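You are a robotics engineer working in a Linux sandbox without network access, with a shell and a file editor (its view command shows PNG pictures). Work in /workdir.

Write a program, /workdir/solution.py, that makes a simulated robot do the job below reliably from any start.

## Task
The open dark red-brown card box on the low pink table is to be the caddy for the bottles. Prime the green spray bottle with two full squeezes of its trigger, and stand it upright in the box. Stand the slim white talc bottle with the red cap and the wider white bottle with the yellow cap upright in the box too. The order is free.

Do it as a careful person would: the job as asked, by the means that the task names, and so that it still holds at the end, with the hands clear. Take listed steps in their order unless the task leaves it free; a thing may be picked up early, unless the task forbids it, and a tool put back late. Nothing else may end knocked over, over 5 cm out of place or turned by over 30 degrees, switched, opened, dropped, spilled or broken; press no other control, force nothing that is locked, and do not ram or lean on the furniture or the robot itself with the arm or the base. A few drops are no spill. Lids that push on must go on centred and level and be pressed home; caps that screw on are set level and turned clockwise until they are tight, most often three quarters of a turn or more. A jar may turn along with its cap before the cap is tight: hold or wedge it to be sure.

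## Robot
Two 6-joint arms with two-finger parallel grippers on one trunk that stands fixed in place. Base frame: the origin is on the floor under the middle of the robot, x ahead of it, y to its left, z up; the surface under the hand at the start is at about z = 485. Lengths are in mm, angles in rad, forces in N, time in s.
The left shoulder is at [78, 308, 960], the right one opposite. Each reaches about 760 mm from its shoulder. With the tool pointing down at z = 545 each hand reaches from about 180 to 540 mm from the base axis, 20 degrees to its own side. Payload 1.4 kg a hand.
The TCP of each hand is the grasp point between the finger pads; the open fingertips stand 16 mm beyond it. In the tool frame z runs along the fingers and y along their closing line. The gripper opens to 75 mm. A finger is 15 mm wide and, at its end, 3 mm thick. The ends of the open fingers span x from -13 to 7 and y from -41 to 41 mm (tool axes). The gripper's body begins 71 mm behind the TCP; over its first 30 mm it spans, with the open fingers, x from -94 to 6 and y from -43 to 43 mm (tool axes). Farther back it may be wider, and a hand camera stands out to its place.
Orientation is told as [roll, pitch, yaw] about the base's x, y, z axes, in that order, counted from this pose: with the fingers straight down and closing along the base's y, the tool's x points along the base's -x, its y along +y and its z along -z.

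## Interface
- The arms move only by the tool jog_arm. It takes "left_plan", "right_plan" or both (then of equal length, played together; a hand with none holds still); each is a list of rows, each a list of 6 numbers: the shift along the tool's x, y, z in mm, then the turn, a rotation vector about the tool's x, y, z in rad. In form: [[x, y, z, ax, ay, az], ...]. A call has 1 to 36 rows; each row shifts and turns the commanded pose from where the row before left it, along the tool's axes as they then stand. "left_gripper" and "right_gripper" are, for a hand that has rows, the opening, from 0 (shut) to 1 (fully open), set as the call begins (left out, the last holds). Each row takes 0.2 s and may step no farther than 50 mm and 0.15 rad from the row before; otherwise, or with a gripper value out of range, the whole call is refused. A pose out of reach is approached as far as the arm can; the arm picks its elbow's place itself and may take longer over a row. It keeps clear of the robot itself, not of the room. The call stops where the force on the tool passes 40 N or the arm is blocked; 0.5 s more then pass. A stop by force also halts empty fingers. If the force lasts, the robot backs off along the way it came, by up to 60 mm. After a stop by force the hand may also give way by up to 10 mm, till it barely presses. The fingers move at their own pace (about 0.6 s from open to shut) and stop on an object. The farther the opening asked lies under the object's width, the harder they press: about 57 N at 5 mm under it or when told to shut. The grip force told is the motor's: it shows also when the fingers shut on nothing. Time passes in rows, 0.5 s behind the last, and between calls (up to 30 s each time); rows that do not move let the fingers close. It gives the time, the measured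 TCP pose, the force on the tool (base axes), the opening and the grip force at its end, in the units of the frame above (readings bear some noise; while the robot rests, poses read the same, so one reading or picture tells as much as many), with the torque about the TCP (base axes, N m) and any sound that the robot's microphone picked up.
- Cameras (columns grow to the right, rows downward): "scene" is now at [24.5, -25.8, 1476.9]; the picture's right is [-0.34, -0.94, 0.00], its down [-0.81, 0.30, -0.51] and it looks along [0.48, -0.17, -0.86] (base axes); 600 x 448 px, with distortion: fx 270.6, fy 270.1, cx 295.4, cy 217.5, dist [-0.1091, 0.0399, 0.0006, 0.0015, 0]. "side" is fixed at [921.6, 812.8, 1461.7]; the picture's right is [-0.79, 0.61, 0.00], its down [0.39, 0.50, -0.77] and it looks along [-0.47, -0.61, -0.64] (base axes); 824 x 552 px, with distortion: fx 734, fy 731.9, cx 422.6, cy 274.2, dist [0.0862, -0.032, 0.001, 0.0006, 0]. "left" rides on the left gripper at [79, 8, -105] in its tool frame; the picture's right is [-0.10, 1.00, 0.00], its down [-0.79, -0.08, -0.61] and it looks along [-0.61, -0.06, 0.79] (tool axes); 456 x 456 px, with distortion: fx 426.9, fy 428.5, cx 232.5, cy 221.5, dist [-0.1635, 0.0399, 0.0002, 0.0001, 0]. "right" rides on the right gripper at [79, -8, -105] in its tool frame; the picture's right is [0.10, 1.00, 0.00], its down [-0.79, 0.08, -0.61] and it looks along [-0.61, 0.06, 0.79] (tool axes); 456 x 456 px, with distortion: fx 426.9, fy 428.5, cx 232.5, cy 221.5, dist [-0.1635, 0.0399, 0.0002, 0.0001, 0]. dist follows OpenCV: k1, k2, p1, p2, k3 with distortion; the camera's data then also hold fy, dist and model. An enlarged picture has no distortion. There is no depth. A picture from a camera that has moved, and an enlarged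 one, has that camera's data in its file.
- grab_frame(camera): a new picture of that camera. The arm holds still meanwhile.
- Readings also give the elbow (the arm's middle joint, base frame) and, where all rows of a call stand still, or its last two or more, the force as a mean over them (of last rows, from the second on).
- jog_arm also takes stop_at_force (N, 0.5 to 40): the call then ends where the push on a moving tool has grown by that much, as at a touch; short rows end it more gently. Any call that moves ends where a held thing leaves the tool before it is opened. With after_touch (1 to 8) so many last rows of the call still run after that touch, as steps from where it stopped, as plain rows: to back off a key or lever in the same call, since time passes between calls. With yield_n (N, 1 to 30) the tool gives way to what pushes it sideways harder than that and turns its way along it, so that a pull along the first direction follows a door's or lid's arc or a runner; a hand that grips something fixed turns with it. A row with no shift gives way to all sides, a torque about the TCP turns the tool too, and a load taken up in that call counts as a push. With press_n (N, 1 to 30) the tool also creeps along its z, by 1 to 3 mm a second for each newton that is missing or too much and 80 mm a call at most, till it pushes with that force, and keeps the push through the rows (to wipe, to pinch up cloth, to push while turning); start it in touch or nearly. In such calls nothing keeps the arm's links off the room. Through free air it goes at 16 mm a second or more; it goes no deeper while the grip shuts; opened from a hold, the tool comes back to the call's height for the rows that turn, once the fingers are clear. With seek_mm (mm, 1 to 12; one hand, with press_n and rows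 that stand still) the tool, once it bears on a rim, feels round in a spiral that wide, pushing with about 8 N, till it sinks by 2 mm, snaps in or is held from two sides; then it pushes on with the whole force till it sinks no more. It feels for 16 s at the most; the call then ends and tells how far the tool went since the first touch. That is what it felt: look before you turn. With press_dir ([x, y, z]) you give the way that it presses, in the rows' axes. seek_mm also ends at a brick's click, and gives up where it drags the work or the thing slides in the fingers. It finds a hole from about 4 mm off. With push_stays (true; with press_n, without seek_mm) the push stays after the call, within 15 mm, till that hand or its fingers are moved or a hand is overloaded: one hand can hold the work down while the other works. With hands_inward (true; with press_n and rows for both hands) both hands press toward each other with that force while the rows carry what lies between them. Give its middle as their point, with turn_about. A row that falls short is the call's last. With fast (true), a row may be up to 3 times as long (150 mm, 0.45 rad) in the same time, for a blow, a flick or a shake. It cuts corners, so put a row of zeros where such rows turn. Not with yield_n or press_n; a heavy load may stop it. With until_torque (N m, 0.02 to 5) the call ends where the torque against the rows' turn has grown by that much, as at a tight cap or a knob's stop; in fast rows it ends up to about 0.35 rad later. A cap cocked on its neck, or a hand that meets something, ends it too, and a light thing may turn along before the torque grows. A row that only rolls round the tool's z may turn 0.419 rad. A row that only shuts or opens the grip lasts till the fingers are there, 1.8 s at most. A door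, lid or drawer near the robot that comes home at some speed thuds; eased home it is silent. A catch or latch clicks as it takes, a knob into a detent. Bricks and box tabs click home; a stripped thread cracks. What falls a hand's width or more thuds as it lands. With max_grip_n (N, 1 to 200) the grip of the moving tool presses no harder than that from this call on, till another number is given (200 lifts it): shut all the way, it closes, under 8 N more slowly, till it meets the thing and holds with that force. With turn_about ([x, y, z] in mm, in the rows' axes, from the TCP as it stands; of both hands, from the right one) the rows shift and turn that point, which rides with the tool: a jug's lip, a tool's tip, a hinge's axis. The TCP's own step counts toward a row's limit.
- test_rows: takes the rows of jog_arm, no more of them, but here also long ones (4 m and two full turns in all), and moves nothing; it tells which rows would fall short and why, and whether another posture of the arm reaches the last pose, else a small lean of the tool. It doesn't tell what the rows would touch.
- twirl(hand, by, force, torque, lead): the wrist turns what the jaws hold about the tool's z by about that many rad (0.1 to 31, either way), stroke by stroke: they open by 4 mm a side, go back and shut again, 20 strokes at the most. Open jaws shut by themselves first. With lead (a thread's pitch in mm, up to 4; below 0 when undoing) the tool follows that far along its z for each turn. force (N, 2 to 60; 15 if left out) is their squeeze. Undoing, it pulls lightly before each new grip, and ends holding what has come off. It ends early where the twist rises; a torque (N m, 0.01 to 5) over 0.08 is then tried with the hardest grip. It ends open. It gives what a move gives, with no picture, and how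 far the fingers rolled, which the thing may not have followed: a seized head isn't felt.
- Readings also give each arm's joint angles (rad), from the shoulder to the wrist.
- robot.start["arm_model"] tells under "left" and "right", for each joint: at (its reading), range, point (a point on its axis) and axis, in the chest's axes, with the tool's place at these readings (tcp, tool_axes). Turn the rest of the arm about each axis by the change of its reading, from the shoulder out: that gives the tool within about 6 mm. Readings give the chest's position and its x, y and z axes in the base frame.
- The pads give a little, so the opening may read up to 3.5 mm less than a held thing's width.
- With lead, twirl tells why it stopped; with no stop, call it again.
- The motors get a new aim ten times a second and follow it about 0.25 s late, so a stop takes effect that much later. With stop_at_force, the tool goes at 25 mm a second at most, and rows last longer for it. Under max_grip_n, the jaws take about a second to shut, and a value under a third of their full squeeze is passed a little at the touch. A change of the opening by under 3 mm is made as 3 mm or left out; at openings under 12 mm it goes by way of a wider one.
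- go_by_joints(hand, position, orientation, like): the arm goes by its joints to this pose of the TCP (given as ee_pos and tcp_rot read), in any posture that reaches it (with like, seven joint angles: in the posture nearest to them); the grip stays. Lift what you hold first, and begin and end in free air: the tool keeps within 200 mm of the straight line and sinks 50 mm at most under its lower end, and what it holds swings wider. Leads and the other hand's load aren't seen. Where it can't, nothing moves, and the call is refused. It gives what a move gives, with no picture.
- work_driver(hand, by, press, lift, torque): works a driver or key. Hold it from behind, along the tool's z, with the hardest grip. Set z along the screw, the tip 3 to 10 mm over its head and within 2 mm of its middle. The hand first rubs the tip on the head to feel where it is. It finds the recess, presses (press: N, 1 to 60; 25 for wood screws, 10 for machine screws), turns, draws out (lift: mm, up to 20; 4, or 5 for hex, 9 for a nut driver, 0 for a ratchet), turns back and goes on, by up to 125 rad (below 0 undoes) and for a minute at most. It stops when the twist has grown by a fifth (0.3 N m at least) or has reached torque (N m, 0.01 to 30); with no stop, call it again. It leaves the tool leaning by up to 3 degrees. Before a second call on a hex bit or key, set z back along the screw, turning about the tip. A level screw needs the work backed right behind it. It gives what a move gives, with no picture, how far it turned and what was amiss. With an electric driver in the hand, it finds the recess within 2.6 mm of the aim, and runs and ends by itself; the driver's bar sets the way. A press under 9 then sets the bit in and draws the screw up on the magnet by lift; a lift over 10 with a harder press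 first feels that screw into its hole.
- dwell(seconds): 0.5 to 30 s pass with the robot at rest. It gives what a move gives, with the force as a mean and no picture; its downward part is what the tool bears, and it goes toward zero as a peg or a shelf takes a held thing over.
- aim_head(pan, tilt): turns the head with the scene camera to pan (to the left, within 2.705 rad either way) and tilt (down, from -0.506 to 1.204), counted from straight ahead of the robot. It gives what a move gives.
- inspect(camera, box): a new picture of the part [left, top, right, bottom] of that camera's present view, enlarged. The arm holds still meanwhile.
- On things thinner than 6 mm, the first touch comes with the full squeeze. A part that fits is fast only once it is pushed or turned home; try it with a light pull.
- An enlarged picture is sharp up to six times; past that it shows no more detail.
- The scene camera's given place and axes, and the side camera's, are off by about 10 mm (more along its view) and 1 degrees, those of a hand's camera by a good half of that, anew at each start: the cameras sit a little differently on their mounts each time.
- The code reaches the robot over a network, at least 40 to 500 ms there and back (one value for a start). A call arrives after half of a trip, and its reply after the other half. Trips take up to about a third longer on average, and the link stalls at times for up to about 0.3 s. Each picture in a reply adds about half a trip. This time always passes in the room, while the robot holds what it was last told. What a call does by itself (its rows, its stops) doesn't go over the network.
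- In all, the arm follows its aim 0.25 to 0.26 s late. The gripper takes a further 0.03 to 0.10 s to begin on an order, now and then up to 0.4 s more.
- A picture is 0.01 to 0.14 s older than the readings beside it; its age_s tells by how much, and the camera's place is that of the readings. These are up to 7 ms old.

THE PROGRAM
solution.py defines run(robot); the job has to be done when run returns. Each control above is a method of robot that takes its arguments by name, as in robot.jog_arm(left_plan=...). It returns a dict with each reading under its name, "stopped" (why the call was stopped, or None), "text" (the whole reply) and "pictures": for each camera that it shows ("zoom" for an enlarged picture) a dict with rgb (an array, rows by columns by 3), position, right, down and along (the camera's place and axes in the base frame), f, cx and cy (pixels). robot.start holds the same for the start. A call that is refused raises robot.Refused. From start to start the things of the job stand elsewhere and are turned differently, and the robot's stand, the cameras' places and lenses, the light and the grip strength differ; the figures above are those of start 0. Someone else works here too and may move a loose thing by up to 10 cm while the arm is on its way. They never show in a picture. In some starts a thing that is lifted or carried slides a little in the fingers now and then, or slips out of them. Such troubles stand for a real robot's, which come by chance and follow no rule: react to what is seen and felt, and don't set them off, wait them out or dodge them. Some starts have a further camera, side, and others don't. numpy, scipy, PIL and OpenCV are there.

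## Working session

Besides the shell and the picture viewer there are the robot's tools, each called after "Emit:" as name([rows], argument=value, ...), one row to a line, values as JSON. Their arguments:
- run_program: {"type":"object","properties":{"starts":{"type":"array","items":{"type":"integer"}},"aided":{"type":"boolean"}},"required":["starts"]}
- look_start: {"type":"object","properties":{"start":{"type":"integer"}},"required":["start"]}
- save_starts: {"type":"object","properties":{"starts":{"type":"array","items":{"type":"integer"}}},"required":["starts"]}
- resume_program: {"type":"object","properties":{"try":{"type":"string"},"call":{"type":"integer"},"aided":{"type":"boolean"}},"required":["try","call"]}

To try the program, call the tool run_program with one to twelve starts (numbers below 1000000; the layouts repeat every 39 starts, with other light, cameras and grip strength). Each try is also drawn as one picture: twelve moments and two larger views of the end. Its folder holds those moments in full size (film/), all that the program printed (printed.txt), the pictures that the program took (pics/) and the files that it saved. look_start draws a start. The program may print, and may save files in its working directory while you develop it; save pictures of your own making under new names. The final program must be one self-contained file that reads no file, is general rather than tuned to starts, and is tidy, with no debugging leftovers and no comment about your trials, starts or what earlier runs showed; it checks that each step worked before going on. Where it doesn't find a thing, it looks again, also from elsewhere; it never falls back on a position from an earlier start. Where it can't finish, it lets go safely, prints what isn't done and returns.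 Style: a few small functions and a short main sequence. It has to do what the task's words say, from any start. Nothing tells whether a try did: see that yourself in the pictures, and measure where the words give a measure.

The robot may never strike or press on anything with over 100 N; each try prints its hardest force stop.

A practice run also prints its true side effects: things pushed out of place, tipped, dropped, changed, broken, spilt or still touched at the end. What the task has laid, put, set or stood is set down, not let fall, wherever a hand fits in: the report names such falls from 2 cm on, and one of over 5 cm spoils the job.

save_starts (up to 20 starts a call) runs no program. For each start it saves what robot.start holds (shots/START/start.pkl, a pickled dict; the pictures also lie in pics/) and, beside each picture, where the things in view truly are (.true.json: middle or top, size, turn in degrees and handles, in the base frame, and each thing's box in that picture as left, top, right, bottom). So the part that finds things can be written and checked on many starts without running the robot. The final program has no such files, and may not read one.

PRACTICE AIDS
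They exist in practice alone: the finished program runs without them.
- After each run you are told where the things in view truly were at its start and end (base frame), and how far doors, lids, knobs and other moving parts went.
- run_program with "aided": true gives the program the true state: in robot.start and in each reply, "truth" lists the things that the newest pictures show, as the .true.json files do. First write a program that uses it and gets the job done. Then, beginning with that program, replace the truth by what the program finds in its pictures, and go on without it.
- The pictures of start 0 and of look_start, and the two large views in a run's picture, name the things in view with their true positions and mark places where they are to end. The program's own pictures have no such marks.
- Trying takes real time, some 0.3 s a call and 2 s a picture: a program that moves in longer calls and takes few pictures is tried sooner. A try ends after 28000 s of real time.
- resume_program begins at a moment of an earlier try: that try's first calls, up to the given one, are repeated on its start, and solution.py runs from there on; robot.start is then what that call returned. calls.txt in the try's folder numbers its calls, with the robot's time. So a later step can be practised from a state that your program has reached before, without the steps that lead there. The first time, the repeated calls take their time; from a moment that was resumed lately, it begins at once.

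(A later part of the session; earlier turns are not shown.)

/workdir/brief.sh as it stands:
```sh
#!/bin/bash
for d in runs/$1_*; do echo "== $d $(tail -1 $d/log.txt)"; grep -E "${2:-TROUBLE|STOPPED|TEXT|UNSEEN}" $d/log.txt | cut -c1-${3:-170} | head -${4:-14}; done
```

Emit:
run_program(starts=[108,111,112,113,114,115,116,117,118,119,120,121])

```text
start 108: the program ran to its end; ended at 419 s after 250 calls; force stops 0; side effects: none; picture: runs/031_start108/film.png
truly, at the start (base frame, mm): water spray bottle trigger middle [521.0, 95.0, 665.0], turned to -0.0 degrees (shut 0.0, open 20.0); water spray bottle middle [545.0, 76.0, 597.0], turned -39.0 degrees; gift case top [615.0, -157.0, 489.0], turned 87.0 degrees; talc bottle middle [283.0, 31.0, 538.0], turned -105.0 degrees; micellar water bottle middle [394.0, -28.0, 551.0], turned -146.0 degrees; white silk posy middle [363.0, -237.0, 597.0], turned 45.0 degrees; small vase middle [368.0, -240.0, 533.0], turned 45.0 degrees; lid middle [394.0, -28.0, 612.0], turned -146.0 degrees; flask cap middle [175.0, -190.0, 703.0], turned 45.0 degrees; talc bottle cap middle [283.0, 31.0, 585.0], turned -105.0 degrees; vacuum flask middle [175.0, -190.0, 596.0], turned 45.0 degrees; keepsake box middle [615.0, -157.0, 510.0], turned 87.0 degrees; bubble tissue box middle [209.0, -410.0, 533.0], turned 42.0 degrees
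truly, at the end (base frame, mm): water spray bottle trigger middle [615.0, -134.0, 669.0], turned to -0.0 degrees (shut 0.0, open 20.0); water spray bottle middle [636.0, -156.0, 601.0], turned -46.0 degrees; gift case top [615.0, -157.0, 489.0], turned 87.0 degrees; talc bottle middle [579.0, -112.0, 542.0], turned 89.0 degrees; micellar water bottle middle [577.0, -189.0, 555.0], turned 168.0 degrees; white silk posy middle [363.0, -237.0, 597.0], turned 45.0 degrees; flask cap middle [175.0, -190.0, 703.0], turned 45.0 degrees; bubble tissue box middle [209.0, -410.0, 533.0], turned 42.0 degrees; vacuum flask middle [175.0, -190.0, 596.0], turned 45.0 degrees; small vase middle [368.0, -240.0, 533.0], turned 45.0 degrees
truly, parts that move: water spray bottle trigger turns from 0 (shut) to 20 (open) degrees: -0 at the start, -0 to 20 on the way, -0 at the end; desk lamp switch slides from 0 (shut) to 2 (open) mm: -0 at the start, -0 to -0 on the way, -0 at the end

start 111: the program ran to its end; ended at 403 s after 235 calls; force stops 0; side effects: none; picture: runs/031_start111/film.png
truly, at the start (base frame, mm): water spray bottle trigger middle [434.0, 11.0, 665.0], turned to -0.0 degrees (shut 0.0, open 20.0); water spray bottle middle [423.0, 39.0, 597.0], turned 112.0 degrees; gift case top [499.0, -225.0, 489.0], turned -102.0 degrees; talc bottle middle [238.0, -179.0, 538.0], turned -37.0 degrees; micellar water bottle middle [305.0, -104.0, 551.0], turned 65.0 degrees; white silk posy middle [290.0, -311.0, 597.0], turned 45.0 degrees; small vase middle [294.0, -314.0, 533.0], turned 45.0 degrees; talc bottle cap middle [238.0, -179.0, 585.0], turned -37.0 degrees; lid middle [305.0, -104.0, 612.0], turned 65.0 degrees; flask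 cap middle [102.0, -263.0, 703.0], turned 45.0 degrees; keepsake box middle [499.0, -225.0, 510.0], turned -102.0 degrees; vacuum flask middle [102.0, -263.0, 596.0], turned 45.0 degrees; bubble tissue box middle [136.0, -484.0, 533.0], turned 42.0 degrees
truly, at the end (base frame, mm): water spray bottle trigger middle [521.0, -191.0, 669.0], turned to -0.0 degrees (shut 0.0, open 20.0); water spray bottle middle [527.0, -222.0, 601.0], turned -79.0 degrees; gift case top [499.0, -225.0, 489.0], turned -102.0 degrees; talc bottle middle [468.0, -172.0, 542.0], turned 36.0 degrees; micellar water bottle middle [456.0, -249.0, 555.0], turned -7.0 degrees; white silk posy middle [290.0, -311.0, 597.0], turned 45.0 degrees; flask cap middle [102.0, -263.0, 703.0], turned 45.0 degrees; lid middle [456.0, -249.0, 616.0], turned -7.0 degrees; small vase middle [294.0, -314.0, 533.0], turned 45.0 degrees; talc bottle cap middle [468.0, -172.0, 589.0], turned 36.0 degrees; bubble tissue box middle [136.0, -484.0, 533.0], turned 42.0 degrees; vacuum flask middle [102.0, -263.0, 596.0], turned 45.0 degrees
truly, parts that move: water spray bottle trigger turns from 0 (shut) to 20 (open) degrees: -0 at the start, -0 to 20 on the way, -0 at the end

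start 112: the program ran to its end; ended at 399 s after 222 calls; force stops 0; side effects: none; picture: runs/031_start112/film.png
truly, at the start (base frame, mm): water spray bottle trigger middle [602.0, 56.0, 665.0], turned to -0.0 degrees (shut 0.0, open 20.0); water spray bottle middle [602.0, 87.0, 597.0], turned 90.0 degrees; gift case top [626.0, -200.0, 489.0], turned 169.0 degrees; talc bottle middle [305.0, -113.0, 538.0], turned -72.0 degrees; micellar water bottle middle [376.0, 58.0, 551.0], turned -51.0 degrees; white silk posy middle [405.0, -266.0, 597.0], turned 45.0 degrees; flask cap middle [217.0, -219.0, 703.0], turned 45.0 degrees; small vase middle [409.0, -269.0, 533.0], turned 45.0 degrees; talc bottle cap middle [305.0, -113.0, 585.0], turned -72.0 degrees; vacuum flask middle [217.0, -219.0, 596.0], turned 45.0 degrees; bubble tissue box middle [251.0, -439.0, 533.0], turned 42.0 degrees; keepsake box middle [626.0, -200.0, 510.0], turned 169.0 degrees; lid middle [376.0, 58.0, 612.0], turned -51.0 degrees
truly, at the end (base frame, mm): water spray bottle trigger middle [594.0, -150.0, 669.0], turned to -0.0 degrees (shut 0.0, open 20.0); water spray bottle middle [620.0, -166.0, 601.0], turned -32.0 degrees; gift case top [627.0, -200.0, 489.0], turned 169.0 degrees; talc bottle middle [580.0, -241.0, 542.0], turned -75.0 degrees; micellar water bottle middle [661.0, -240.0, 555.0], turned -152.0 degrees; flask cap middle [217.0, -219.0, 703.0], turned 45.0 degrees; white silk posy middle [405.0, -266.0, 597.0], turned 45.0 degrees; bubble tissue box middle [251.0, -439.0, 533.0], turned 42.0 degrees; vacuum flask middle [217.0, -219.0, 596.0], turned 45.0 degrees; small vase middle [409.0, -269.0, 533.0], turned 45.0 degrees
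truly, parts that move: water spray bottle trigger turns from 0 (shut) to 20 (open) degrees: -0 at the start, -0 to 20 on the way, -0 at the end

start 113: the program ran to its end; ended at 435 s after 244 calls; force stops 0; side effects: none; picture: runs/031_start113/film.png
truly, at the start (base frame, mm): water spray bottle trigger middle [603.0, 70.0, 665.0], turned to -0.0 degrees (shut 0.0, open 20.0); water spray bottle middle [573.0, 64.0, 597.0], turned -168.0 degrees; gift case top [606.0, -159.0, 489.0], turned 167.0 degrees; talc bottle middle [300.0, -175.0, 538.0], turned 132.0 degrees; micellar water bottle middle [412.0, -120.0, 551.0], turned -37.0 degrees; white silk posy middle [312.0, -359.0, 597.0], turned 45.0 degrees; lid middle [412.0, -120.0, 612.0], turned -37.0 degrees; talc bottle cap middle [300.0, -175.0, 585.0], turned 132.0 degrees; flask cap middle [124.0, -312.0, 703.0], turned 45.0 degrees; small vase middle [316.0, -363.0, 533.0], turned 45.0 degrees; vacuum flask middle [124.0, -312.0, 596.0], turned 45.0 degrees; keepsake box middle [606.0, -159.0, 510.0], turned 167.0 degrees
truly, at the end (base frame, mm): water spray bottle trigger middle [667.0, -119.0, 669.0], turned to -0.0 degrees (shut 0.0, open 20.0); water spray bottle middle [642.0, -135.0, 601.0], turned -148.0 degrees; gift case top [606.0, -159.0, 489.0], turned 167.0 degrees; talc bottle middle [583.0, -100.0, 542.0], turned -169.0 degrees; micellar water bottle middle [572.0, -194.0, 555.0], turned -8.0 degrees; white silk posy middle [312.0, -359.0, 597.0], turned 45.0 degrees; flask cap middle [124.0, -312.0, 703.0], turned 45.0 degrees; small vase middle [316.0, -363.0, 533.0], turned 45.0 degrees; vacuum flask middle [124.0, -312.0, 596.0], turned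 45.0 degrees; bubble tissue box middle [158.0, -532.0, 533.0], turned 42.0 degrees; lid middle [572.0, -194.0, 616.0], turned -8.0 degrees
truly, parts that move: water spray bottle trigger turns from 0 (shut) to 20 (open) degrees: -0 at the start, -0 to 20 on the way, -0 at the end
Trouble: the right hand doesn't get where it should

start 114: the program ran to its end; ended at 524 s after 276 calls; force stops 0; side effects: none; picture: runs/031_start114/film.png
truly, at the start (base frame, mm): water spray bottle trigger middle [285.0, 15.0, 665.0], turned to -0.0 degrees (shut 0.0, open 20.0); water spray bottle middle [279.0, 45.0, 597.0], turned 102.0 degrees; gift case top [607.0, 20.0, 489.0], turned 19.0 degrees; talc bottle middle [255.0, -153.0, 538.0], turned 132.0 degrees; micellar water bottle middle [430.0, -2.0, 551.0], turned -34.0 degrees; white silk posy middle [475.0, -226.0, 597.0], turned 90.0 degrees; lid middle [430.0, -2.0, 612.0], turned -34.0 degrees; flask cap middle [308.0, -325.0, 703.0], turned 90.0 degrees; talc bottle cap middle [255.0, -153.0, 585.0], turned 132.0 degrees; vacuum flask middle [308.0, -325.0, 596.0], turned 90.0 degrees; small vase middle [480.0, -225.0, 533.0], turned 90.0 degrees; keepsake box middle [607.0, 20.0, 510.0], turned 19.0 degrees; bubble tissue box middle [488.0, -457.0, 533.0], turned 87.0 degrees
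truly, at the end (base frame, mm): water spray bottle trigger middle [660.0, 17.0, 669.0], turned to -0.0 degrees (shut 0.0, open 20.0); water spray bottle middle [633.0, 31.0, 601.0], turned 153.0 degrees; gift case top [607.0, 20.0, 489.0], turned 19.0 degrees; talc bottle middle [567.0, 54.0, 542.0], turned -116.0 degrees; micellar water bottle middle [598.0, -27.0, 555.0], turned -68.0 degrees; flask cap middle [308.0, -325.0, 703.0], turned 90.0 degrees; soft handbag middle [481.0, 750.0, 823.0]; vacuum flask middle [308.0, -325.0, 596.0], turned 90.0 degrees; white silk posy middle [475.0, -226.0, 597.0], turned 90.0 degrees; pink shoulder strap middle [562.0, 748.0, 782.0]; bubble tissue box middle [488.0, -457.0, 533.0], turned 87.0 degrees
truly, parts that move: water spray bottle trigger turns from 0 (shut) to 20 (open) degrees: -0 at the start, -0 to 20 on the way, -0 at the end

start 115: the program ran to its end; ended at 625 s after 383 calls; force stops 0; side effects: none; picture: runs/031_start115/film.png
truly, at the start (base frame, mm): water spray bottle trigger middle [489.0, 170.0, 665.0], turned to -0.0 degrees (shut 0.0, open 20.0); water spray bottle middle [519.0, 162.0, 597.0], turned -14.0 degrees; gift case top [658.0, -104.0, 489.0], turned -9.0 degrees; talc bottle middle [332.0, 25.0, 538.0], turned 142.0 degrees; micellar water bottle middle [401.0, 105.0, 551.0], turned 45.0 degrees; flask cap middle [243.0, -122.0, 703.0], turned 45.0 degrees; white silk posy middle [431.0, -170.0, 597.0], turned 45.0 degrees; lid middle [401.0, 105.0, 612.0], turned 45.0 degrees; talc bottle cap middle [332.0, 25.0, 585.0], turned 142.0 degrees; vacuum flask middle [243.0, -122.0, 596.0], turned 45.0 degrees; small vase middle [435.0, -173.0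, 533.0], turned 45.0 degrees; bubble tissue box middle [276.0, -343.0, 533.0], turned 42.0 degrees; keepsake box middle [658.0, -104.0, 510.0], turned -9.0 degrees
truly, at the end (base frame, mm): water spray bottle trigger middle [642.0, -91.0, 669.0], turned to -0.0 degrees (shut 0.0, open 20.0); water spray bottle middle [669.0, -106.0, 601.0], turned -29.0 degrees; gift case top [659.0, -104.0, 489.0], turned -9.0 degrees; talc bottle middle [638.0, -46.0, 542.0], turned 168.0 degrees; micellar water bottle middle [615.0, -150.0, 555.0], turned -34.0 degrees; flask cap middle [243.0, -122.0, 703.0], turned 45.0 degrees; white silk posy middle [431.0, -170.0, 597.0], turned 45.0 degrees; bubble tissue box middle [276.0, -343.0, 533.0], turned 42.0 degrees
truly, parts that move: water spray bottle trigger turns from 0 (shut) to 20 (open) degrees: -0 at the start, -0 to 20 on the way, -0 at the end; desk lamp switch slides from 0 (shut) to 2 (open) mm: -0 at the start, -0 to -0 on the way, -0 at the end
Trouble: the spray bottle didn't come down where it should

start 116: the program ran to its end; ended at 339 s after 205 calls; force stops 0; side effects: none; picture: runs/031_start116/film.png
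truly, at the start (base frame, mm): water spray bottle trigger middle [495.0, 94.0, 665.0], turned to -0.0 degrees (shut 0.0, open 20.0); water spray bottle middle [525.0, 90.0, 597.0], turned -9.0 degrees; gift case top [611.0, -184.0, 489.0], turned -160.0 degrees; talc bottle middle [378.0, -124.0, 538.0], turned 98.0 degrees; micellar water bottle middle [368.0, -35.0, 551.0], turned -140.0 degrees; white silk posy middle [358.0, -289.0, 597.0], turned 45.0 degrees; talc bottle cap middle [378.0, -124.0, 585.0], turned 98.0 degrees; small vase middle [363.0, -292.0, 533.0], turned 45.0 degrees; lid middle [368.0, -35.0, 612.0], turned -140.0 degrees; flask cap middle [170.0, -241.0, 703.0], turned 45.0 degrees; keepsake box middle [611.0, -184.0, 510.0], turned -160.0 degrees; bubble tissue box middle [204.0, -462.0, 533.0], turned 42.0 degrees
truly, at the end (base frame, mm): water spray bottle trigger middle [614.0, -198.0, 669.0], turned to -0.0 degrees (shut 0.0, open 20.0); water spray bottle middle [642.0, -211.0, 601.0], turned -25.0 degrees; gift case top [611.0, -184.0, 489.0], turned -160.0 degrees; talc bottle middle [596.0, -245.0, 542.0], turned 101.0 degrees; micellar water bottle middle [569.0, -156.0, 555.0], turned -115.0 degrees; white silk posy middle [358.0, -289.0, 597.0], turned 45.0 degrees; flask cap middle [170.0, -241.0, 703.0], turned 45.0 degrees; small vase middle [363.0, -292.0, 533.0], turned 45.0 degrees; bubble tissue box middle [204.0, -462.0, 533.0], turned 42.0 degrees; talc bottle cap middle [596.0, -245.0, 589.0], turned 101.0 degrees
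truly, parts that move: water spray bottle trigger turns from 0 (shut) to 20 (open) degrees: -0 at the start, -0 to 20 on the way, -0 at the end; desk lamp switch slides from 0 (shut) to 2 (open) mm: -0 at the start, -0 to -0 on the way, -0 at the end

start 117: the program ran to its end; ended at 340 s after 189 calls; force stops 0; side effects: none; picture: runs/031_start117/film.png
truly, at the start (base frame, mm): water spray bottle trigger middle [376.0, 79.0, 665.0], turned to -0.0 degrees (shut 0.0, open 20.0); water spray bottle middle [407.0, 76.0, 597.0], turned -5.0 degrees; gift case top [483.0, -221.0, 489.0], turned -174.0 degrees; talc bottle middle [264.0, -60.0, 538.0], turned 51.0 degrees; micellar water bottle middle [339.0, -115.0, 551.0], turned 30.0 degrees; white silk posy middle [281.0, -320.0, 597.0], turned 45.0 degrees; lid middle [339.0, -115.0, 612.0], turned 30.0 degrees; talc bottle cap middle [264.0, -60.0, 585.0], turned 51.0 degrees; small vase middle [285.0, -323.0, 533.0], turned 45.0 degrees; keepsake box middle [483.0, -221.0, 510.0], turned -174.0 degrees; vacuum flask middle [93.0, -272.0, 596.0], turned 45.0 degrees; bubble tissue box middle [126.0, -493.0, 533.0], turned 42.0 degrees
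truly, at the end (base frame, mm): water spray bottle trigger middle [503.0, -202.0, 669.0], turned to -0.0 degrees (shut 0.0, open 20.0); water spray bottle middle [506.0, -233.0, 601.0], turned -84.0 degrees; gift case top [483.0, -221.0, 489.0], turned -174.0 degrees; talc bottle middle [448.0, -278.0, 542.0], turned -134.0 degrees; micellar water bottle middle [444.0, -185.0, 555.0], turned 33.0 degrees; white silk posy middle [281.0, -320.0, 597.0], turned 45.0 degrees; talc bottle cap middle [448.0, -278.0, 589.0], turned -134.0 degrees; lid middle [444.0, -185.0, 616.0], turned 33.0 degrees; small vase middle [285.0, -323.0, 533.0], turned 45.0 degrees; vacuum flask middle [93.0, -272.0, 596.0], turned 45.0 degrees; bubble tissue box middle [126.0, -493.0, 533.0], turned 42.0 degrees
truly, parts that move: water spray bottle trigger turns from 0 (shut) to 20 (open) degrees: -0 at the start, -0 to 20 on the way, -0 at the end

start 118: the program ran to its end; ended at 480 s after 246 calls; force stops 0; side effects: none; picture: runs/031_start118/film.png
truly, at the start (base frame, mm): water spray bottle trigger middle [407.0, 110.0, 665.0], turned to -0.0 degrees (shut 0.0, open 20.0); water spray bottle middle [378.0, 101.0, 597.0], turned -161.0 degrees; gift case top [620.0, 24.0, 489.0], turned 179.0 degrees; talc bottle middle [284.0, -153.0, 538.0], turned 104.0 degrees; micellar water bottle middle [369.0, -155.0, 551.0], turned -122.0 degrees; flask cap middle [358.0, -330.0, 703.0], turned 90.0 degrees; white silk posy middle [525.0, -231.0, 597.0], turned 90.0 degrees; lid middle [369.0, -155.0, 612.0], turned -122.0 degrees; vacuum flask middle [358.0, -330.0, 596.0], turned 90.0 degrees; talc bottle cap middle [284.0, -153.0, 585.0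], turned 104.0 degrees; small vase middle [530.0, -230.0, 533.0], turned 90.0 degrees; bubble tissue box middle [538.0, -462.0, 533.0], turned 87.0 degrees
truly, at the end (base frame, mm): water spray bottle trigger middle [673.0, 6.0, 669.0], turned to -0.0 degrees (shut 0.0, open 20.0); water spray bottle middle [643.0, 7.0, 601.0], turned 180.0 degrees; gift case top [620.0, 24.0, 489.0], turned 179.0 degrees; talc bottle middle [584.0, -36.0, 542.0], turned 163.0 degrees; micellar water bottle middle [599.0, 65.0, 555.0], turned -114.0 degrees; flask cap middle [358.0, -330.0, 703.0], turned 90.0 degrees; vacuum flask middle [358.0, -330.0, 596.0], turned 90.0 degrees; soft handbag middle [531.0, 700.0, 823.0]; white silk posy middle [525.0, -231.0, 597.0], turned 90.0 degrees; bubble tissue box middle [538.0, -462.0, 533.0], turned 87.0 degrees
truly, parts that move: water spray bottle trigger turns from 0 (shut) to 20 (open) degrees: -0 at the start, -0 to 20 on the way, -0 at the end

start 119: the program ran to its end; ended at 404 s after 237 calls; force stops 0; side effects: none; picture: runs/031_start119/film.png
truly, at the start (base frame, mm): water spray bottle trigger middle [427.0, 119.0, 665.0], turned to -0.0 degrees (shut 0.0, open 20.0); water spray bottle middle [414.0, 146.0, 597.0], turned 116.0 degrees; gift case top [559.0, -125.0, 489.0], turned 48.0 degrees; talc bottle middle [263.0, -98.0, 538.0], turned -71.0 degrees; micellar water bottle middle [393.0, 24.0, 551.0], turned 41.0 degrees; lid middle [393.0, 24.0, 612.0], turned 41.0 degrees; white silk posy middle [292.0, -308.0, 597.0], turned 45.0 degrees; talc bottle cap middle [263.0, -98.0, 585.0], turned -71.0 degrees; small vase middle [296.0, -312.0, 533.0], turned 45.0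 degrees; flask cap middle [104.0, -261.0, 703.0], turned 45.0 degrees; keepsake box middle [559.0, -125.0, 510.0], turned 48.0 degrees; vacuum flask middle [104.0, -261.0, 596.0], turned 45.0 degrees
truly, at the end (base frame, mm): water spray bottle trigger middle [632.0, -117.0, 669.0], turned to -0.0 degrees (shut 0.0, open 20.0); water spray bottle middle [604.0, -130.0, 601.0], turned -154.0 degrees; gift case top [559.0, -125.0, 489.0], turned 48.0 degrees; talc bottle middle [574.0, -191.0, 542.0], turned 122.0 degrees; micellar water bottle middle [515.0, -122.0, 555.0], turned -23.0 degrees; white silk posy middle [292.0, -308.0, 597.0], turned 45.0 degrees; flask cap middle [104.0, -261.0, 703.0], turned 45.0 degrees; small vase middle [296.0, -312.0, 533.0], turned 45.0 degrees; bubble tissue box middle [138.0, -482.0, 533.0], turned 42.0 degrees; vacuum flask middle [104.0, -261.0, 596.0], turned 45.0 degrees
truly, parts that move: water spray bottle trigger turns from 0 (shut) to 20 (open) degrees: -0 at the start, -0 to 20 on the way, -0 at the end

start 120: the program ran to its end; ended at 519 s after 313 calls; force stops 0; side effects: none; picture: runs/031_start120/film.png
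truly, at the start (base frame, mm): water spray bottle trigger middle [462.0, 196.0, 665.0], turned to -0.0 degrees (shut 0.0, open 20.0); water spray bottle middle [434.0, 184.0, 597.0], turned -156.0 degrees; gift case top [566.0, -176.0, 489.0], turned 64.0 degrees; talc bottle middle [272.0, -114.0, 538.0], turned 50.0 degrees; micellar water bottle middle [412.0, -18.0, 551.0], turned 121.0 degrees; white silk posy middle [298.0, -303.0, 597.0], turned 45.0 degrees; lid middle [412.0, -18.0, 612.0], turned 121.0 degrees; talc bottle cap middle [272.0, -114.0, 585.0], turned 50.0 degrees; flask cap middle [110.0, -255.0, 703.0], turned 45.0 degrees; small vase middle [302.0, -306.0, 533.0], turned 45.0 degrees; keepsake box middle [566.0, -176.0, 510.0], turned 64.0 degrees; vacuum flask middle [110.0, -255.0, 596.0], turned 45.0 degrees
truly, at the end (base frame, mm): water spray bottle trigger middle [645.0, -156.0, 669.0], turned to -0.0 degrees (shut 0.0, open 20.0); water spray bottle middle [616.0, -166.0, 601.0], turned -160.0 degrees; gift case top [567.0, -176.0, 489.0], turned 64.0 degrees; talc bottle middle [548.0, -122.0, 542.0], turned 104.0 degrees; micellar water bottle middle [519.0, -191.0, 555.0], turned 126.0 degrees; white silk posy middle [298.0, -303.0, 597.0], turned 45.0 degrees; flask cap middle [110.0, -255.0, 703.0], turned 45.0 degrees; small vase middle [302.0, -306.0, 533.0], turned 45.0 degrees; lid middle [519.0, -191.0, 616.0], turned 126.0 degrees; vacuum flask middle [110.0, -255.0, 596.0], turned 45.0 degrees; bubble tissue box middle [143.0, -476.0, 533.0], turned 42.0 degrees
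truly, parts that move: water spray bottle trigger turns from 0 (shut) to 20 (open) degrees: -0 at the start, -0 to 20 on the way, -0 at the end
Trouble: the left arm was stopped: stopped in row 6 (left hand): the held thing left the tool; the commanded pose is now the measured one
Trouble: the right arm was stopped: stopped in row 7 (right hand): the held thing left the tool; the commanded pose is now the measured one

start 121: the program ran to its end; ended at 351 s after 206 calls; force stops 0; side effects: none; picture: runs/031_start121/film.png
truly, at the start (base frame, mm): water spray bottle trigger middle [317.0, 413.0, 665.0], turned to -0.0 degrees (shut 0.0, open 20.0); water spray bottle middle [286.0, 418.0, 597.0], turned 172.0 degrees; gift case top [480.0, 334.0, 489.0], turned 71.0 degrees; talc bottle middle [225.0, -13.0, 538.0], turned -46.0 degrees; micellar water bottle middle [264.0, 189.0, 551.0], turned -144.0 degrees; flask cap middle [258.0, -86.0, 703.0], turned 90.0 degrees; white silk posy middle [425.0, 13.0, 597.0], turned 90.0 degrees; talc bottle cap middle [225.0, -13.0, 585.0], turned -46.0 degrees; vacuum flask middle [258.0, -86.0, 596.0], turned 90.0 degrees; lid middle [264.0, 189.0, 612.0], turned -144.0 degrees; small vase middle [430.0, 14.0, 533.0], turned 90.0 degrees; bubble tissue box middle [438.0, -218.0, 533.0], turned 87.0 degrees; keepsake box middle [480.0, 334.0, 510.0], turned 71.0 degrees
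truly, at the end (base frame, mm): water spray bottle trigger middle [501.0, 289.0, 669.0], turned to -0.0 degrees (shut 0.0, open 20.0); water spray bottle middle [499.0, 320.0, 601.0], turned 93.0 degrees; gift case top [480.0, 334.0, 489.0], turned 71.0 degrees; talc bottle middle [544.0, 365.0, 542.0], turned 142.0 degrees; micellar water bottle middle [433.0, 316.0, 555.0], turned -71.0 degrees; black compact lid middle [180.0, -660.0, 821.0], turned to -0.0 degrees (shut 0.0, open 120.0); keepsake box lid middle [418.0, -681.0, 814.0], turned 90.0 degrees; lid middle [433.0, 316.0, 616.0], turned -71.0 degrees; lip balm pot lid middle [268.0, -608.0, 579.0], turned 90.0 degrees; glitter pot lid middle [391.0, -596.0, 575.0], turned 90.0 degrees; cotton pad packet middle [330.0, -616.0, 570.0], turned 104.0 degrees; face mask sachet middle [338.0, -617.0, 562.0], turned 90.0 degrees; talc bottle cap middle [544.0, 365.0, 589.0], turned 142.0 degrees; beige compact lid middle [415.0, -639.0, 576.0], turned to -0.0 degrees (shut 0.0, open 120.0); flask cap middle [258.0, -86.0, 703.0], turned 90.0 degrees; loose powder jar lid middle [486.0, -630.0, 594.0], turned 90.0 degrees
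truly, parts that move: water spray bottle trigger turns from 0 (shut) to 20 (open) degrees: -0 at the start, -0 to 20 on the way, -0 at the end; black compact lid turns from 0 (shut) to 120 (open) degrees: -0 at the start, -0 to -0 on the way, -0 at the end; beige compact lid turns from 0 (shut) to 120 (open) degrees: -0 at the start, -0 to -0 on the way, -0 at the end
```

```bash
cd /workdir; ./brief.sh 031 "TROUBLE|STOPPED|TEXT|UNSEEN|pin" 170 12; cut -c1-190 runs/031_start120/log.txt | grep -vE "^ +[0-9]+ +[0-9]+  (sight|at)" | head -70
```

```text
== runs/031_start108  250   419 END
  27    52 pin 4 flask (array([ 175., -203.]), '')
 218   371  sight 51 r box UNSEEN q 0.00 m 0.0 s 12.6 [0. 0. 0.] [0. 0. 0.] E [-1.8 -0.  -0.2  5.4  0.5  0.4] [28.3  1.6 -4.9] 
== runs/031_start111  235   403 END
  21    40 pin 4 talc (array([ 211., -178.]), '')
  25    52 pin 4 flask False
  27    56 pin 4 flask False
  29    63 pin 4 flask False
== runs/031_start112  222   399 END
  20    42 pin 2 flask False
  26    47 pin 4 flask (array([ 245., -228.]), '')
  94   198  sight 22 r box UNSEEN q 0.00 m 0.0 s 12.5 [0. 0. 0.] [0. 0. 0.] E [ 0.2 -0.5 -0.8 -3.  -0.3 -1.8] [  9.9 -16.1  -5.6] 
 190   353  sight 44 r box UNSEEN q 0.00 m 0.0 s 13.7 [0. 0. 0.] [0. 0. 0.] E [ 0.1 -0.2 -0.6 -3.3 -0.9 -1.3] [12.4 -9.3 -9. ] 
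== runs/031_start113  244   434 END
  22    49 TEXT ["right hand out of reach, approached as far as the arm can: row 19 (row 19: the arm would meet the robot's body; short by 4.0 mm and 0.017 rad)"]
  23    52 TROUBLE the right hand doesn't get where it should
 215   388  sight 49 r box UNSEEN q 0.00 m 0.0 s 9.3 [0. 0. 0.] [0. 0. 0.] E [-0.6 -0.  -0.8 -1.4 -1.4  0.7] [-23.3  19.4   5.5] 
== runs/031_start114  276   523 END
 243   467  sight 58 l box UNSEEN q 0.00 m 0.0 s 13.3 [0. 0. 0.] [0. 0. 0.] E [ 1.1 -0.  -0.4 -0.5  0.9 -2.2] [ -9.3 -16.3   0.9] 
== runs/031_start115  383   625 END
 282   454  sight 67 r box UNSEEN q 0.00 m 0.0 s 12.5 [0. 0. 0.] [0. 0. 0.] E [-0.5  0.2  0.6  0.6 -0.5 -2.4] [-10.5 -11.2   2.3] 
 299   480 TROUBLE the spray bottle didn't come down where it should
 331   536 pin 76 spray (array([552.,  36.]), '')
 354   576  sight 84 r box UNSEEN q 0.00 m 0.0 s 10.7 [0. 0. 0.] [0. 0. 0.] E [-0.8 -0.1 -0.   2.2  0.3 -1.8] [-27.4  -8.7   0.5] 
== runs/031_start116  205   339 END
  21    46 pin 2 flask False
  26    51 pin 4 flask (array([ 155., -254.]), '')
 174   286  sight 42 r box UNSEEN q 0.00 m 0.0 s 10.4 [0. 0. 0.] [0. 0. 0.] E [-1.7 -0.5 -0.3  1.7  3.4  2.1] [ -9.4 -10.9  -9. ] 
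== runs/031_start117  189   340 END
  20    46 pin 2 flask False
  22    48 pin 2 flask False
  24    56 pin 2 flask False
 188   337 pin 44 talc (array([ 454., -299.]), '')
== runs/031_start118  246   479 END
 121   245  sight 29 l box UNSEEN q 0.00 m 0.0 s 9.7 [0. 0. 0.] [0. 0. 0.] E [ 0.6 -0.2 -0.1  1.3 -0.4  0.4] [-12.5  17.7  -4.9] 
 195   384 pin 45 talc (array([577., -21.]), '')
 215   427  sight 53 r box UNSEEN q 0.00 m 0.0 s 12.1 [0. 0. 0.] [0. 0. 0.] E [-0.5  0.9  1.   0.4 -1.1 -1.9] [-6.1 19.1  9.2] 
== runs/031_start119  237   404 END
  19    43 pin 2 flask False
  21    45 pin 2 flask False
  23    52 pin 2 flask False
 206   360  sight 49 r box UNSEEN q 0.00 m 0.0 s 11.8 [0. 0. 0.] [0. 0. 0.] E [ 0.1 -0.3 -0.4  0.4  2.8 -1.4] [14.5  0.2 -3.7] 
== runs/031_start120  313   519 END
  19    42 pin 2 flask False
  21    44 pin 2 flask False
  23    51 pin 2 flask False
 124   203 STOPPED stopped in row 6 (left hand): the held thing left the tool; the commanded pose is now the  [('left', [430.2, 174.3, 750.0], 0.0), ('right', [327.8, -41
 125   205 TROUBLE the left arm was stopped: stopped in row 6 (left hand): the held thing left the tool; the commanded pose is now the measured one
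 142   234 pin 32 spray (array([421., 186.]), '')
 162   272 STOPPED stopped in row 7 (right hand): the held thing left the tool; the commanded pose is now the [('left', [331.2, 415.2, 928.9], 74.9), ('right', [436.9, 20
 163   274 TROUBLE the right arm was stopped: stopped in row 7 (right hand): the held thing left the tool; the commanded pose is now the measured one
 182   320 pin 42 spray (array([420., 186.]), '')
 284   478  sight 69 r box UNSEEN q 0.00 m 0.0 s 10.6 [0. 0. 0.] [0. 0. 0.] E [ 0.1  0.2 -0.4  1.2  3.1 -4.9] [ 6.2 -7.7  2. ] 
== runs/031_start121  206   351 END
  16    34 pin 2 talc False
  20    43 pin 2 talc False
  22    45 pin 2 talc False
  29    53 pin 4 talc (array([229.,   7.]), '')
  97   183  sight 23 l box UNSEEN q 0.00 m 0.0 s 14.1 [0. 0. 0.] [0. 0. 0.] E [ 0.4 -0.1 -0.5  1.5 -1.4  0.5] [10.4 25.  -3.6] 
   0     0   way l None l t-0 h-24 z435 [330. 420.] room [7, 67, 95] lean 0 0.1s
   2     3   way r None r t-0 h24 z435 [ 330. -420.] room [-34, 98, 95] lean 0 0.1s
   7    13   way l None l t20 h-3 z220 [463. -69.] room [97, 97, 69] lean 0 0.2s
  10    21   way l None l t-0 h-24 z435 [330. 420.] room [74, 93, 92] lean 0 0.2s
  12    30   way r None r t10 h-32 z163 [ 512. -163.] room [95, 62, 86] lean 0 0.1s
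  15    35   way r None r t-30 h-25 z395 [ 273. -200.] room [79, 67, 83] lean 0 0.3s
  19    42 pin 2 flask False
  19    42   way r None r t-30 h0 z395 [ 243. -300.] room [81, 56, 56] lean 0 0.2s
  21    44 pin 2 flask False
  21    44   way r None r t10 h96 z360 [345. -65.] room [57, 57, 92] lean 0 0.2s
  23    51 pin 2 flask False
  23    51 map 3 |talc [ 274. -119.]  |wide [415. -19.]  |box [ 574. -179.]  |spray [427. 183.]  |posy [ 300. -309.] 
  23    51 STEP 4s stow wide r t15 h-40 z78
  23    51   way r None r t-0 h7 z238 [388. -47.] room [92, 86, 86] lean 0 0.1s
  25    60   way r None r t15 h-42 z174 [385. -19.] room [88, 53, 28] lean 0 0.2s
  36    74  grip 44.5 57.3 trig None
  39    78   way r wide r t15 h-9 z158 [ 516. -192.] room [70, 57, 25] lean 1 0.2s
  43    83  hold 9 wide q 0.69 m 0.3 [ 0.7 -0.3 -0.1] [ 0.2 -0.7 -0.1] gap 44.5
  56    96  lower r t15 h-10 z83 64/1 54/3 45/2 35/4 24/2 15/5 12/2 7/2 4/3 3/6 3/8 -> 3 xy [ 0.4 -0.7] gap 44.5
  57    96  lean ?
  60   100   way r None r t-0 h24 z435 [ 330. -420.] room [26, 81, 96] lean 0 0.1s
  64   108 map 13 |talc [ 275. -119.]  |box [ 574. -179.]  |spray [427. 183.]  |posy [ 300. -309.]  |wide [ 530. -197.] 
  64   108 STEP 3s stow talc l t60 h-37 z82
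  64   108   way l None l t-30 h103 z213 [303. -91.] room [93, 70, 89] lean 0 0.2s
  67   120   way l None l t60 h-45 z132 [290. -31.] room [88, 34, 34] lean 0 0.2s
  80   141  grip 29.2 57.0 trig None
  82   145   way l talc l t60 h-4 z161 [ 544. -117.] room [35, 36, 26] lean 4 0.2s
  86   151  hold 19 talc q 0.37 m 0.8 [ 0.5  0.1 -1.1] [-0.1  0.3  0.2] gap 29.2
 100   164  lower l t60 h-5 z86 66/3 57/2 45/6 37/5 26/5 18/4 12/4 9/8 5/4 1/7 1/6 0/9 -> 1 xy [ 2.9 -3.1] gap 29.2
 101   164  lean ?
 105   171   way l None l t-0 h-24 z435 [330. 420.] room [54, 90, 93] lean 0 0.1s
 110   182 map 23 |box [ 574. -179.]  |spray [427. 183.]  |posy [ 300. -309.]  |wide [ 530. -197.]  |talc [ 560. -126.] 
 110   182 STEP 2s shift spray l t15 h42 z209 askew 0
 110   182   way l None l t-0 h55 z325 [379. 154.] room [93, 82, 73] lean 0 0.1s
 113   190   way l None l t15 h53 z290 [346. 146.] room [71, 42, 42] lean 0 0.1s
 122   200  grip 23.8 57.2 trig None
 124   203 STOPPED stopped in row 6 (left hand): the held thing left the tool; the commanded pose is now the  [('left', [430.2, 174.3, 750.0], 0.0), ('right', [327.8, -415.5, 923.7], 74.9)] 
 125   205 TROUBLE the left arm was stopped: stopped in row 6 (left hand): the held thing left the tool; the commanded pose is now the measured one
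 127   207  grip 0.0 28.6 trig None
 130   212   way l None l t-0 h-24 z435 [330. 420.] room [63, 84, 98] lean 0 0.1s
 134   218   way l None l t30 h19 z218 [375. -65.] room [98, 56, 55] lean 0 0.1s
 137   226   way l None l t-20 h-86 z334 [421. 177.] room [58, 57, 94] lean 0 0.1s
 142   234 pin 32 spray (array([421., 186.]), '')
 142   234 map 33 |box [ 574. -179.]  |posy [ 300. -310.]  |wide [ 530. -197.]  |talc [ 560. -126.]  |spray [421. 186.] 
 142   234 STEP 2s shift spray r t40 h-16 z207 askew 15
 142   234   way l None l t-0 h-24 z435 [330. 420.] room [89, 84, 99] lean 0 0.1s
 144   246   way r None r t20 h8 z294 [363.  82.] room [96, 74, 75] lean 0 0.1s
 147   252   way r None r t40 h-19 z245 [331. 115.] room [71, 18, 18] lean 0 0.1s
 160   268  grip 23.8 57.5 trig None
 162   272 STOPPED stopped in row 7 (right hand): the held thing left the tool; the commanded pose is now the [('left', [331.2, 415.2, 928.9], 74.9), ('right', [436.9, 209.3, 790.1], 0.0)] [
 163   274 TROUBLE the right arm was stopped: stopped in row 7 (right hand): the held thing left the tool; the commanded pose is now the measured one
 165   276  grip 0.0 42.6 trig None
 169   285   way r None r t-0 h24 z435 [ 330. -420.] room [58, 58, 91] lean 0 0.1s
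 172   293   way r None r t-20 h106 z226 [ 569. -171.] room [90, 81, 64] lean 0 0.1s
 176   303   way r None r t-0 h24 z435 [ 330. -420.] room [54, 73, 90] lean 0 0.1s
 178   313   way l None l t-20 h-87 z334 [423. 179.] room [102, 89, 92] lean 0 0.1s
 182   320 pin 42 spray (array([420., 186.]), '')
 182   320 map 43 |box [ 574. -179.]  |posy [ 300. -310.]  |wide [ 530. -197.]  |talc [ 560. -126.]  |spray [420. 186.] 
 182   320 STEP 2s shift spray l t0 h69 z210 askew 15
 182   320   way l None l t-20 h-86 z334 [420. 179.] room [90, 90, 94] lean 0 0.1s
 184   326   way l None l t0 h78 z310 [379. 136.] room [91, 76, 69] lean 0 0.1s
 198   347  grip 23.8 56.4 trig None
 200   350   way l spray l t0 h28 z285 [450.  96.] room [32, 59, 38] lean 0 0.2s
 204   356  hold 49 spray q 0.50 m 6.1 [ 0.7 -0.7 -1.9] [-1.2 -2.  -0.5] gap 23.8
 218   368  lower l t1 h28 z212 66/-3 55/-4 44/-3 36/-3 25/-6 16/-3 10/-1 6/-1 4/-4 -0/-4 -1/-1 -1/-1 -> -1 xy [-0.5 -0.5] gap 23.8
 219   368  lean ?
 222   374   way l None l t-0 h-24 z435 [330. 420.] room [68, 78, 96] lean 0 0.1s
 226   381 map 52 |box [ 574. -179.]  |posy [ 300. -310.]  |wide [ 531. -197.]  |talc [ 560. -126.]  |spray [457.  97.] 
 226   381 STEP 1s prime spray r t78 h49 z152 askew 0
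 226   381   way r None r t10 h0 z312 [395.  32.] room [89, 71, 71] lean 0 0.1s
```

```bash
cd /workdir; cut -c1-230 runs/031_start115/log.txt | awk '$1>=255' | grep -vE "^ +[0-9]+ +[0-9]+  (at)" | head -48;  cut -c1-200 runs/031_start113/log.txt | head -16; sed -n 5,14p runs/031_start113/lead.txt
```

```text
 255   405  sight 59 l spray  q 0.54 m 3.3 s 1.5 [-2.2 -2.9  8.5] [-1.1 -1.   1.1] E [ 0.1 -0.5 -0.8 -1.2 -1.2  2.4] [-23.5  -6.   -5.8] 
 255   405   way l None l t-0 h-24 z435 [330. 420.] room [47, 66, 99] lean 0 0.1s
 259   412 map 60 |box [ 647. -128.]  |flask [ 231. -144.]  |posy [ 415. -192.]  |wide [ 621. -167.]  |talc [632. -69.]  |spray [499.  75.] 
 259   412 STEP 1s stow spray r t70 h-9 z205 askew 0
 259   412   way r None r t20 h-13 z294 [391.  12.] room [100, 65, 66] lean 0 0.1s
 262   420  sight 61 r spray  q 0.46 m 1.6 s 1.8 [-3.7 -7.5  1.9] [-0.1 -1.  -0.1] E [-0.5  0.2  0.   0.4 -0.7 -2. ] [-13.8 -13.5  -5.5] 
 262   420   way r None r t70 h-12 z183 [399.  14.] room [56, 47, 17] lean 0 0.1s
 266   427  sight 62 r spray  q 0.72 m 2.4 s 1.9 [-0.1  2.8 -3.2] [ 1.3 -1.2 -0.4] E [-0.5  0.3  0.5  0.4 -0.6 -2.3] [-11.7 -13.3  -0.1] 
 270   432  sight 63 r spray  q 0.59 m 1.1 s 1.4 [ 0.3 -2.2 -1.3] [ 1.  -0.7 -0.4] E [-0.5  0.2  0.6  0.6 -0.5 -2.4] [-10.5 -11.2   2.3] 
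 274   436  grip 23.8 59.6 trig None
 277   443   way r spray r t70 h-48 z285 [ 663. -119.] room [66, 70, 6] lean 4 0.1s
 282   454  hold 66 spray q 0.69 m 1.0 [-10.1   0.4  -4.2] [ 0.1 -0.8 -0.2] gap 23.8
 282   454  sight 67 r box UNSEEN q 0.00 m 0.0 s 12.5 [0. 0. 0.] [0. 0. 0.] E [-0.5  0.2  0.6  0.6 -0.5 -2.4] [-10.5 -11.2   2.3] 
 282   454   way r spray r t30 h-61 z247 [420.  67.] room [7, 37, 60] lean 40 0.2s
 288   464  hold 68 spray q 0.72 m 1.0 [-2.9  0.4  0.5] [-0.1  7.1 -0.2] gap 23.8
 288   464  sight 69 r box  q 0.56 m 2.5 s 1.8 [ 7.8 -3.8 -2.6] [-0.4 -0.9 -0.4] E [-0.6 -0.1  0.3  1.5  0.4 -2.4] [-13.5 -10.1   5.7] 
 288   464   way r spray r t70 h-48 z304 [ 662. -118.] room [58, 33, 7] lean 41 0.2s
 298   480  lower r t70 h-48 z229 64/-5 53/-3 46/-1 46/0 46/-2 -> 45 xy [4.3 2. ] gap 23.8
 299   480  lean ?
 299   480 TROUBLE the spray bottle didn't come down where it should
 301   482  grip 23.8 60.2 trig None
 304   489  hold 72 spray q 0.66 m 0.3 [ 2.6 -0.3  0.6] [ 0.1  3.8 -0. ] gap 23.8
 304   489   way r spray r t70 h-35 z299 [540.  33.] room [6, 55, 46] lean 1 0.1s
 318   512  lower r t70 h-35 z224 66/-2 56/-1 46/-0 36/-1 28/-1 15/-1 13/-4 11/-1 11/-0 -> 9 xy [1.5 2. ] gap 23.8
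 319   512  lean ?
 322   518  sight 74 r spray  q 0.67 m 1.0 s 2.3 [18.5  4.5  5.9] [-0.4 -0.6  0.6] E [-0.5  0.1  0.6  1.9  0.7 -1.5] [-25.2 -13.2   5.2] 
 322   518   way r None r t-0 h24 z435 [ 330. -420.] room [24, 67, 88] lean 0 0.1s
 327   528   way r None r t20 h15 z294 [482. -55.] room [89, 72, 68] lean 0 0.1s
 331   536  sight 75 r spray  q 0.59 m 1.9 s 1.3 [ 3.5  4.7 -5.7] [-0.4  2.   0.1] E [-0.6 -0.1  0.2  1.2  0.8 -2.4] [-28.6 -16.8   4.6] 
 331   536 pin 76 spray (array([552.,  36.]), '')
 331   536 map 77 |box [ 647. -128.]  |flask [ 231. -144.]  |posy [ 415. -193.]  |wide [ 611. -176.]  |talc [632. -69.]  |spray [552.  36.] 
 331   536 STEP 1s stow spray r t70 h-36 z205 askew 0
 331   536   way r None r t20 h13 z294 [463. -50.] room [59, 59, 68] lean 0 0.1s
 334   543  sight 78 r spray  q 0.63 m 1.1 s 1.4 [0.5 2.  1.2] [0.6 1.2 0.2] E [-0.6 -0.1  0.2  1.   0.4 -2.5] [-31.4 -17.    3.5] 
 334   543   way r None r t70 h-44 z183 [436.  39.] room [67, 75, 39] lean 0 0.1s
 338   551  sight 79 r spray  q 0.69 m 3.4 s 1.9 [-8.  -4.1  4. ] [-0.3  0.1  2.5] E [-0.9 -0.2 -0.2  1.8  0.2 -1.9] [-27.1 -10.4  -0.4] 
 341   554  sight 80 r spray  q 0.59 m 1.5 s 1.5 [ 4.  -2.2  2.2] [ 0.5 -1.2 -0.5] E [-0.8 -0.1 -0.   2.2  0.3 -1.8] [-27.4  -8.7   0.5] 
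 345   559  grip 23.8 59.9 trig None
 348   565   way r spray r t70 h-47 z286 [ 655. -129.] room [46, 76, 12] lean 1 0.1s
 354   576  hold 83 spray q 0.62 m 0.8 [-2.9  0.5 -1.5] [ 0.1  1.6 -0.4] gap 23.8
 354   576  sight 84 r box UNSEEN q 0.00 m 0.0 s 10.7 [0. 0. 0.] [0. 0. 0.] E [-0.8 -0.1 -0.   2.2  0.3 -1.8] [-27.4  -8.7   0.5] 
 354   576   way r spray r t30 h-61 z247 [420.  67.] room [10, 29, 66] lean 40 0.2s
 360   588  hold 85 spray q 0.76 m 2.4 [0.5 0.2 2.7] [ 0.1  3.5 -0.2] gap 23.8
 360   588  sight 86 r box  q 0.59 m 3.6 s 2.2 [-18.1  -3.   -5.1] [ 0.4  0.6 -0.2] E [-0.6 -0.1  0.   1.6 -0.2 -2.6] [-17.   -8.3   1.6] 
 360   588   way r spray r t70 h-47 z289 [ 651. -128.] room [67, 22, 12] lean 39 0.2s
 374   609  lower r t70 h-47 z214 63/-1 54/-4 42/-3 34/-2 24/-1 13/2 12/-1 11/-2 -> 10 xy [1.3 1.4] gap 23.8
 375   609  lean ?
 378   614  sight 88 r spray  q 0.71 m 1.8 s 1.9 [4.6 4.5 6.1] [-0.8  0.5  0.3] E [-0.6  0.2  0.   1.5 -0.2 -2.2] [-18.8 -10.2  -1.7] 
   0     0   way l None l t-0 h-24 z435 [330. 420.] room [-57, 98, 95] lean 0 0.0s
   3     7   way r None r t-0 h24 z435 [ 330. -420.] room [19, 79, 95] lean 0 0.1s
   7    12   way l None l t20 h12 z220 [465. -62.] room [95, 66, 69] lean 0 0.1s
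  10    20  sight 1 l box  q 0.81 m 2.7 s 0.7 [  6.9 -19.1  -7.5] [-0.8  0.9  2.3] E [ 0.  -0.4 -0.1  0.3  0.7  1.7] [-10.6  17.2   2.3] 
  10    20   way l None l t-0 h-24 z435 [330. 420.] room [72, 69, 90] lean 0 0.2s
  14    30   way r None r t10 h-2 z163 [ 539. -158.] room [94, 58, 77] lean 0 0.1s
  17    37  sight 2 r box  q 0.62 m 10.9 s 0.4 [  5.2 -21.6 -11.3] [ 0.9  5.3 -0.7] E [ 0.8 -0.4 -0.5 -3.8 -2.3 -0.5] [-37.3  16.2   0.6] 
  17    37   way r None r t-30 h-63 z395 [ 257. -237.] room [74, 73, 74] lean 0 0.3s
  21    44   way r None r t-0 h154 z410 [  20. -335.] room [76, -113, -108] lean 0 0.2s
  22    49 TEXT ["right hand out of reach, approached as far as the arm can: row 19 (row 19: the arm would meet the robot's body; short by 4.0 mm and 0.017 rad)"]
  23    52 TROUBLE the right hand doesn't get where it should
  23    52   way r None r t-0 h24 z435 [ 330. -420.] room [-70, -70, 98] lean 0 0.1s
  26    58 map 3 |talc [ 291. -161.]  |wide [ 406. -104.]  |box [ 601. -141.]  |spray [560.  85.]  |posy [ 303. -349.]  |flask [  98. -314.] 
  26    58 STEP 10s stow wide r t30 h-50 z77
  26    58   way r None r t-0 h1 z238 [ 373. -123.] room [95, 62, 86] lean 0 0.2s
  29    73  sight 4 r wide  q 0.70 m 4.6 s 0.9 [-5.9  2.3 -3.2] [-1.8 -1.3 -1.3] E [ 0.7 -0.5 -0.6 -3.7 -1.7 -1.3] [-31.9  12.    2.9] 
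5 r 40 q [-0.36, 0.27, 1.76, 1.1, -0.0, -0.36] lead [-3, -10, 4, -4, -5, -4] miss [-2.7  0.3 -0. ]
8 l 40 q [-0.74, 1.09, 0.67, 1.04, 0.07, -0.2] lead [-3, 10, -4, -4, 5, -4] miss [-1.4  0.4  2.6]
9 l 40 q [-0.74, 1.24, 0.97, 0.59, 0.07, -0.2] lead [-3, 10, 1, -4, 3, -4] miss [ 0.5 -0.3 -2.4]
11 l 40 q [-0.74, 1.09, 0.7, 1.03, 0.07, -0.2] lead [-3, -5, -4, 4, 3, -4] miss [5.7 0.4 8.6]
12 l 14 q [-0.74, 1.07, 0.68, 1.05, 0.07, -0.2] lead [-3, -10, -4, 4, 4, -4] miss [-3.3 -0.3 -6.6]
13 l 14 q [-0.74, 1.06, 0.71, 1.02, 0.07, -0.2] lead [-2, 0, 4, -4, 3, -4] miss [-0.7 -0.4  0.7]
14 l 40 q [0.3, 0.3, 1.74, 1.12, -0.01, 0.28] lead [3, -10, 4, 4, -5, 4] miss [-0.  -0.2 -1.7]
15 r 40 q [0.28, 1.05, 0.71, 1.22, -0.0, 0.03] lead [3, 10, -4, 4, -5, 4] miss [ 2.5 -1.  -3.8]
16 r 40 q [0.29, 1.39, 0.89, 0.68, -0.01, 0.02] lead [3, 10, -4, -4, -5, -1] miss [-4.6  1.8 -0.9]
18 r 40 q [0.29, 1.2, 0.93, 0.84, -0.01, 0.02] lead [3, -10, -4, 4, -5, -1] miss [3.3 0.2 5.7]
```

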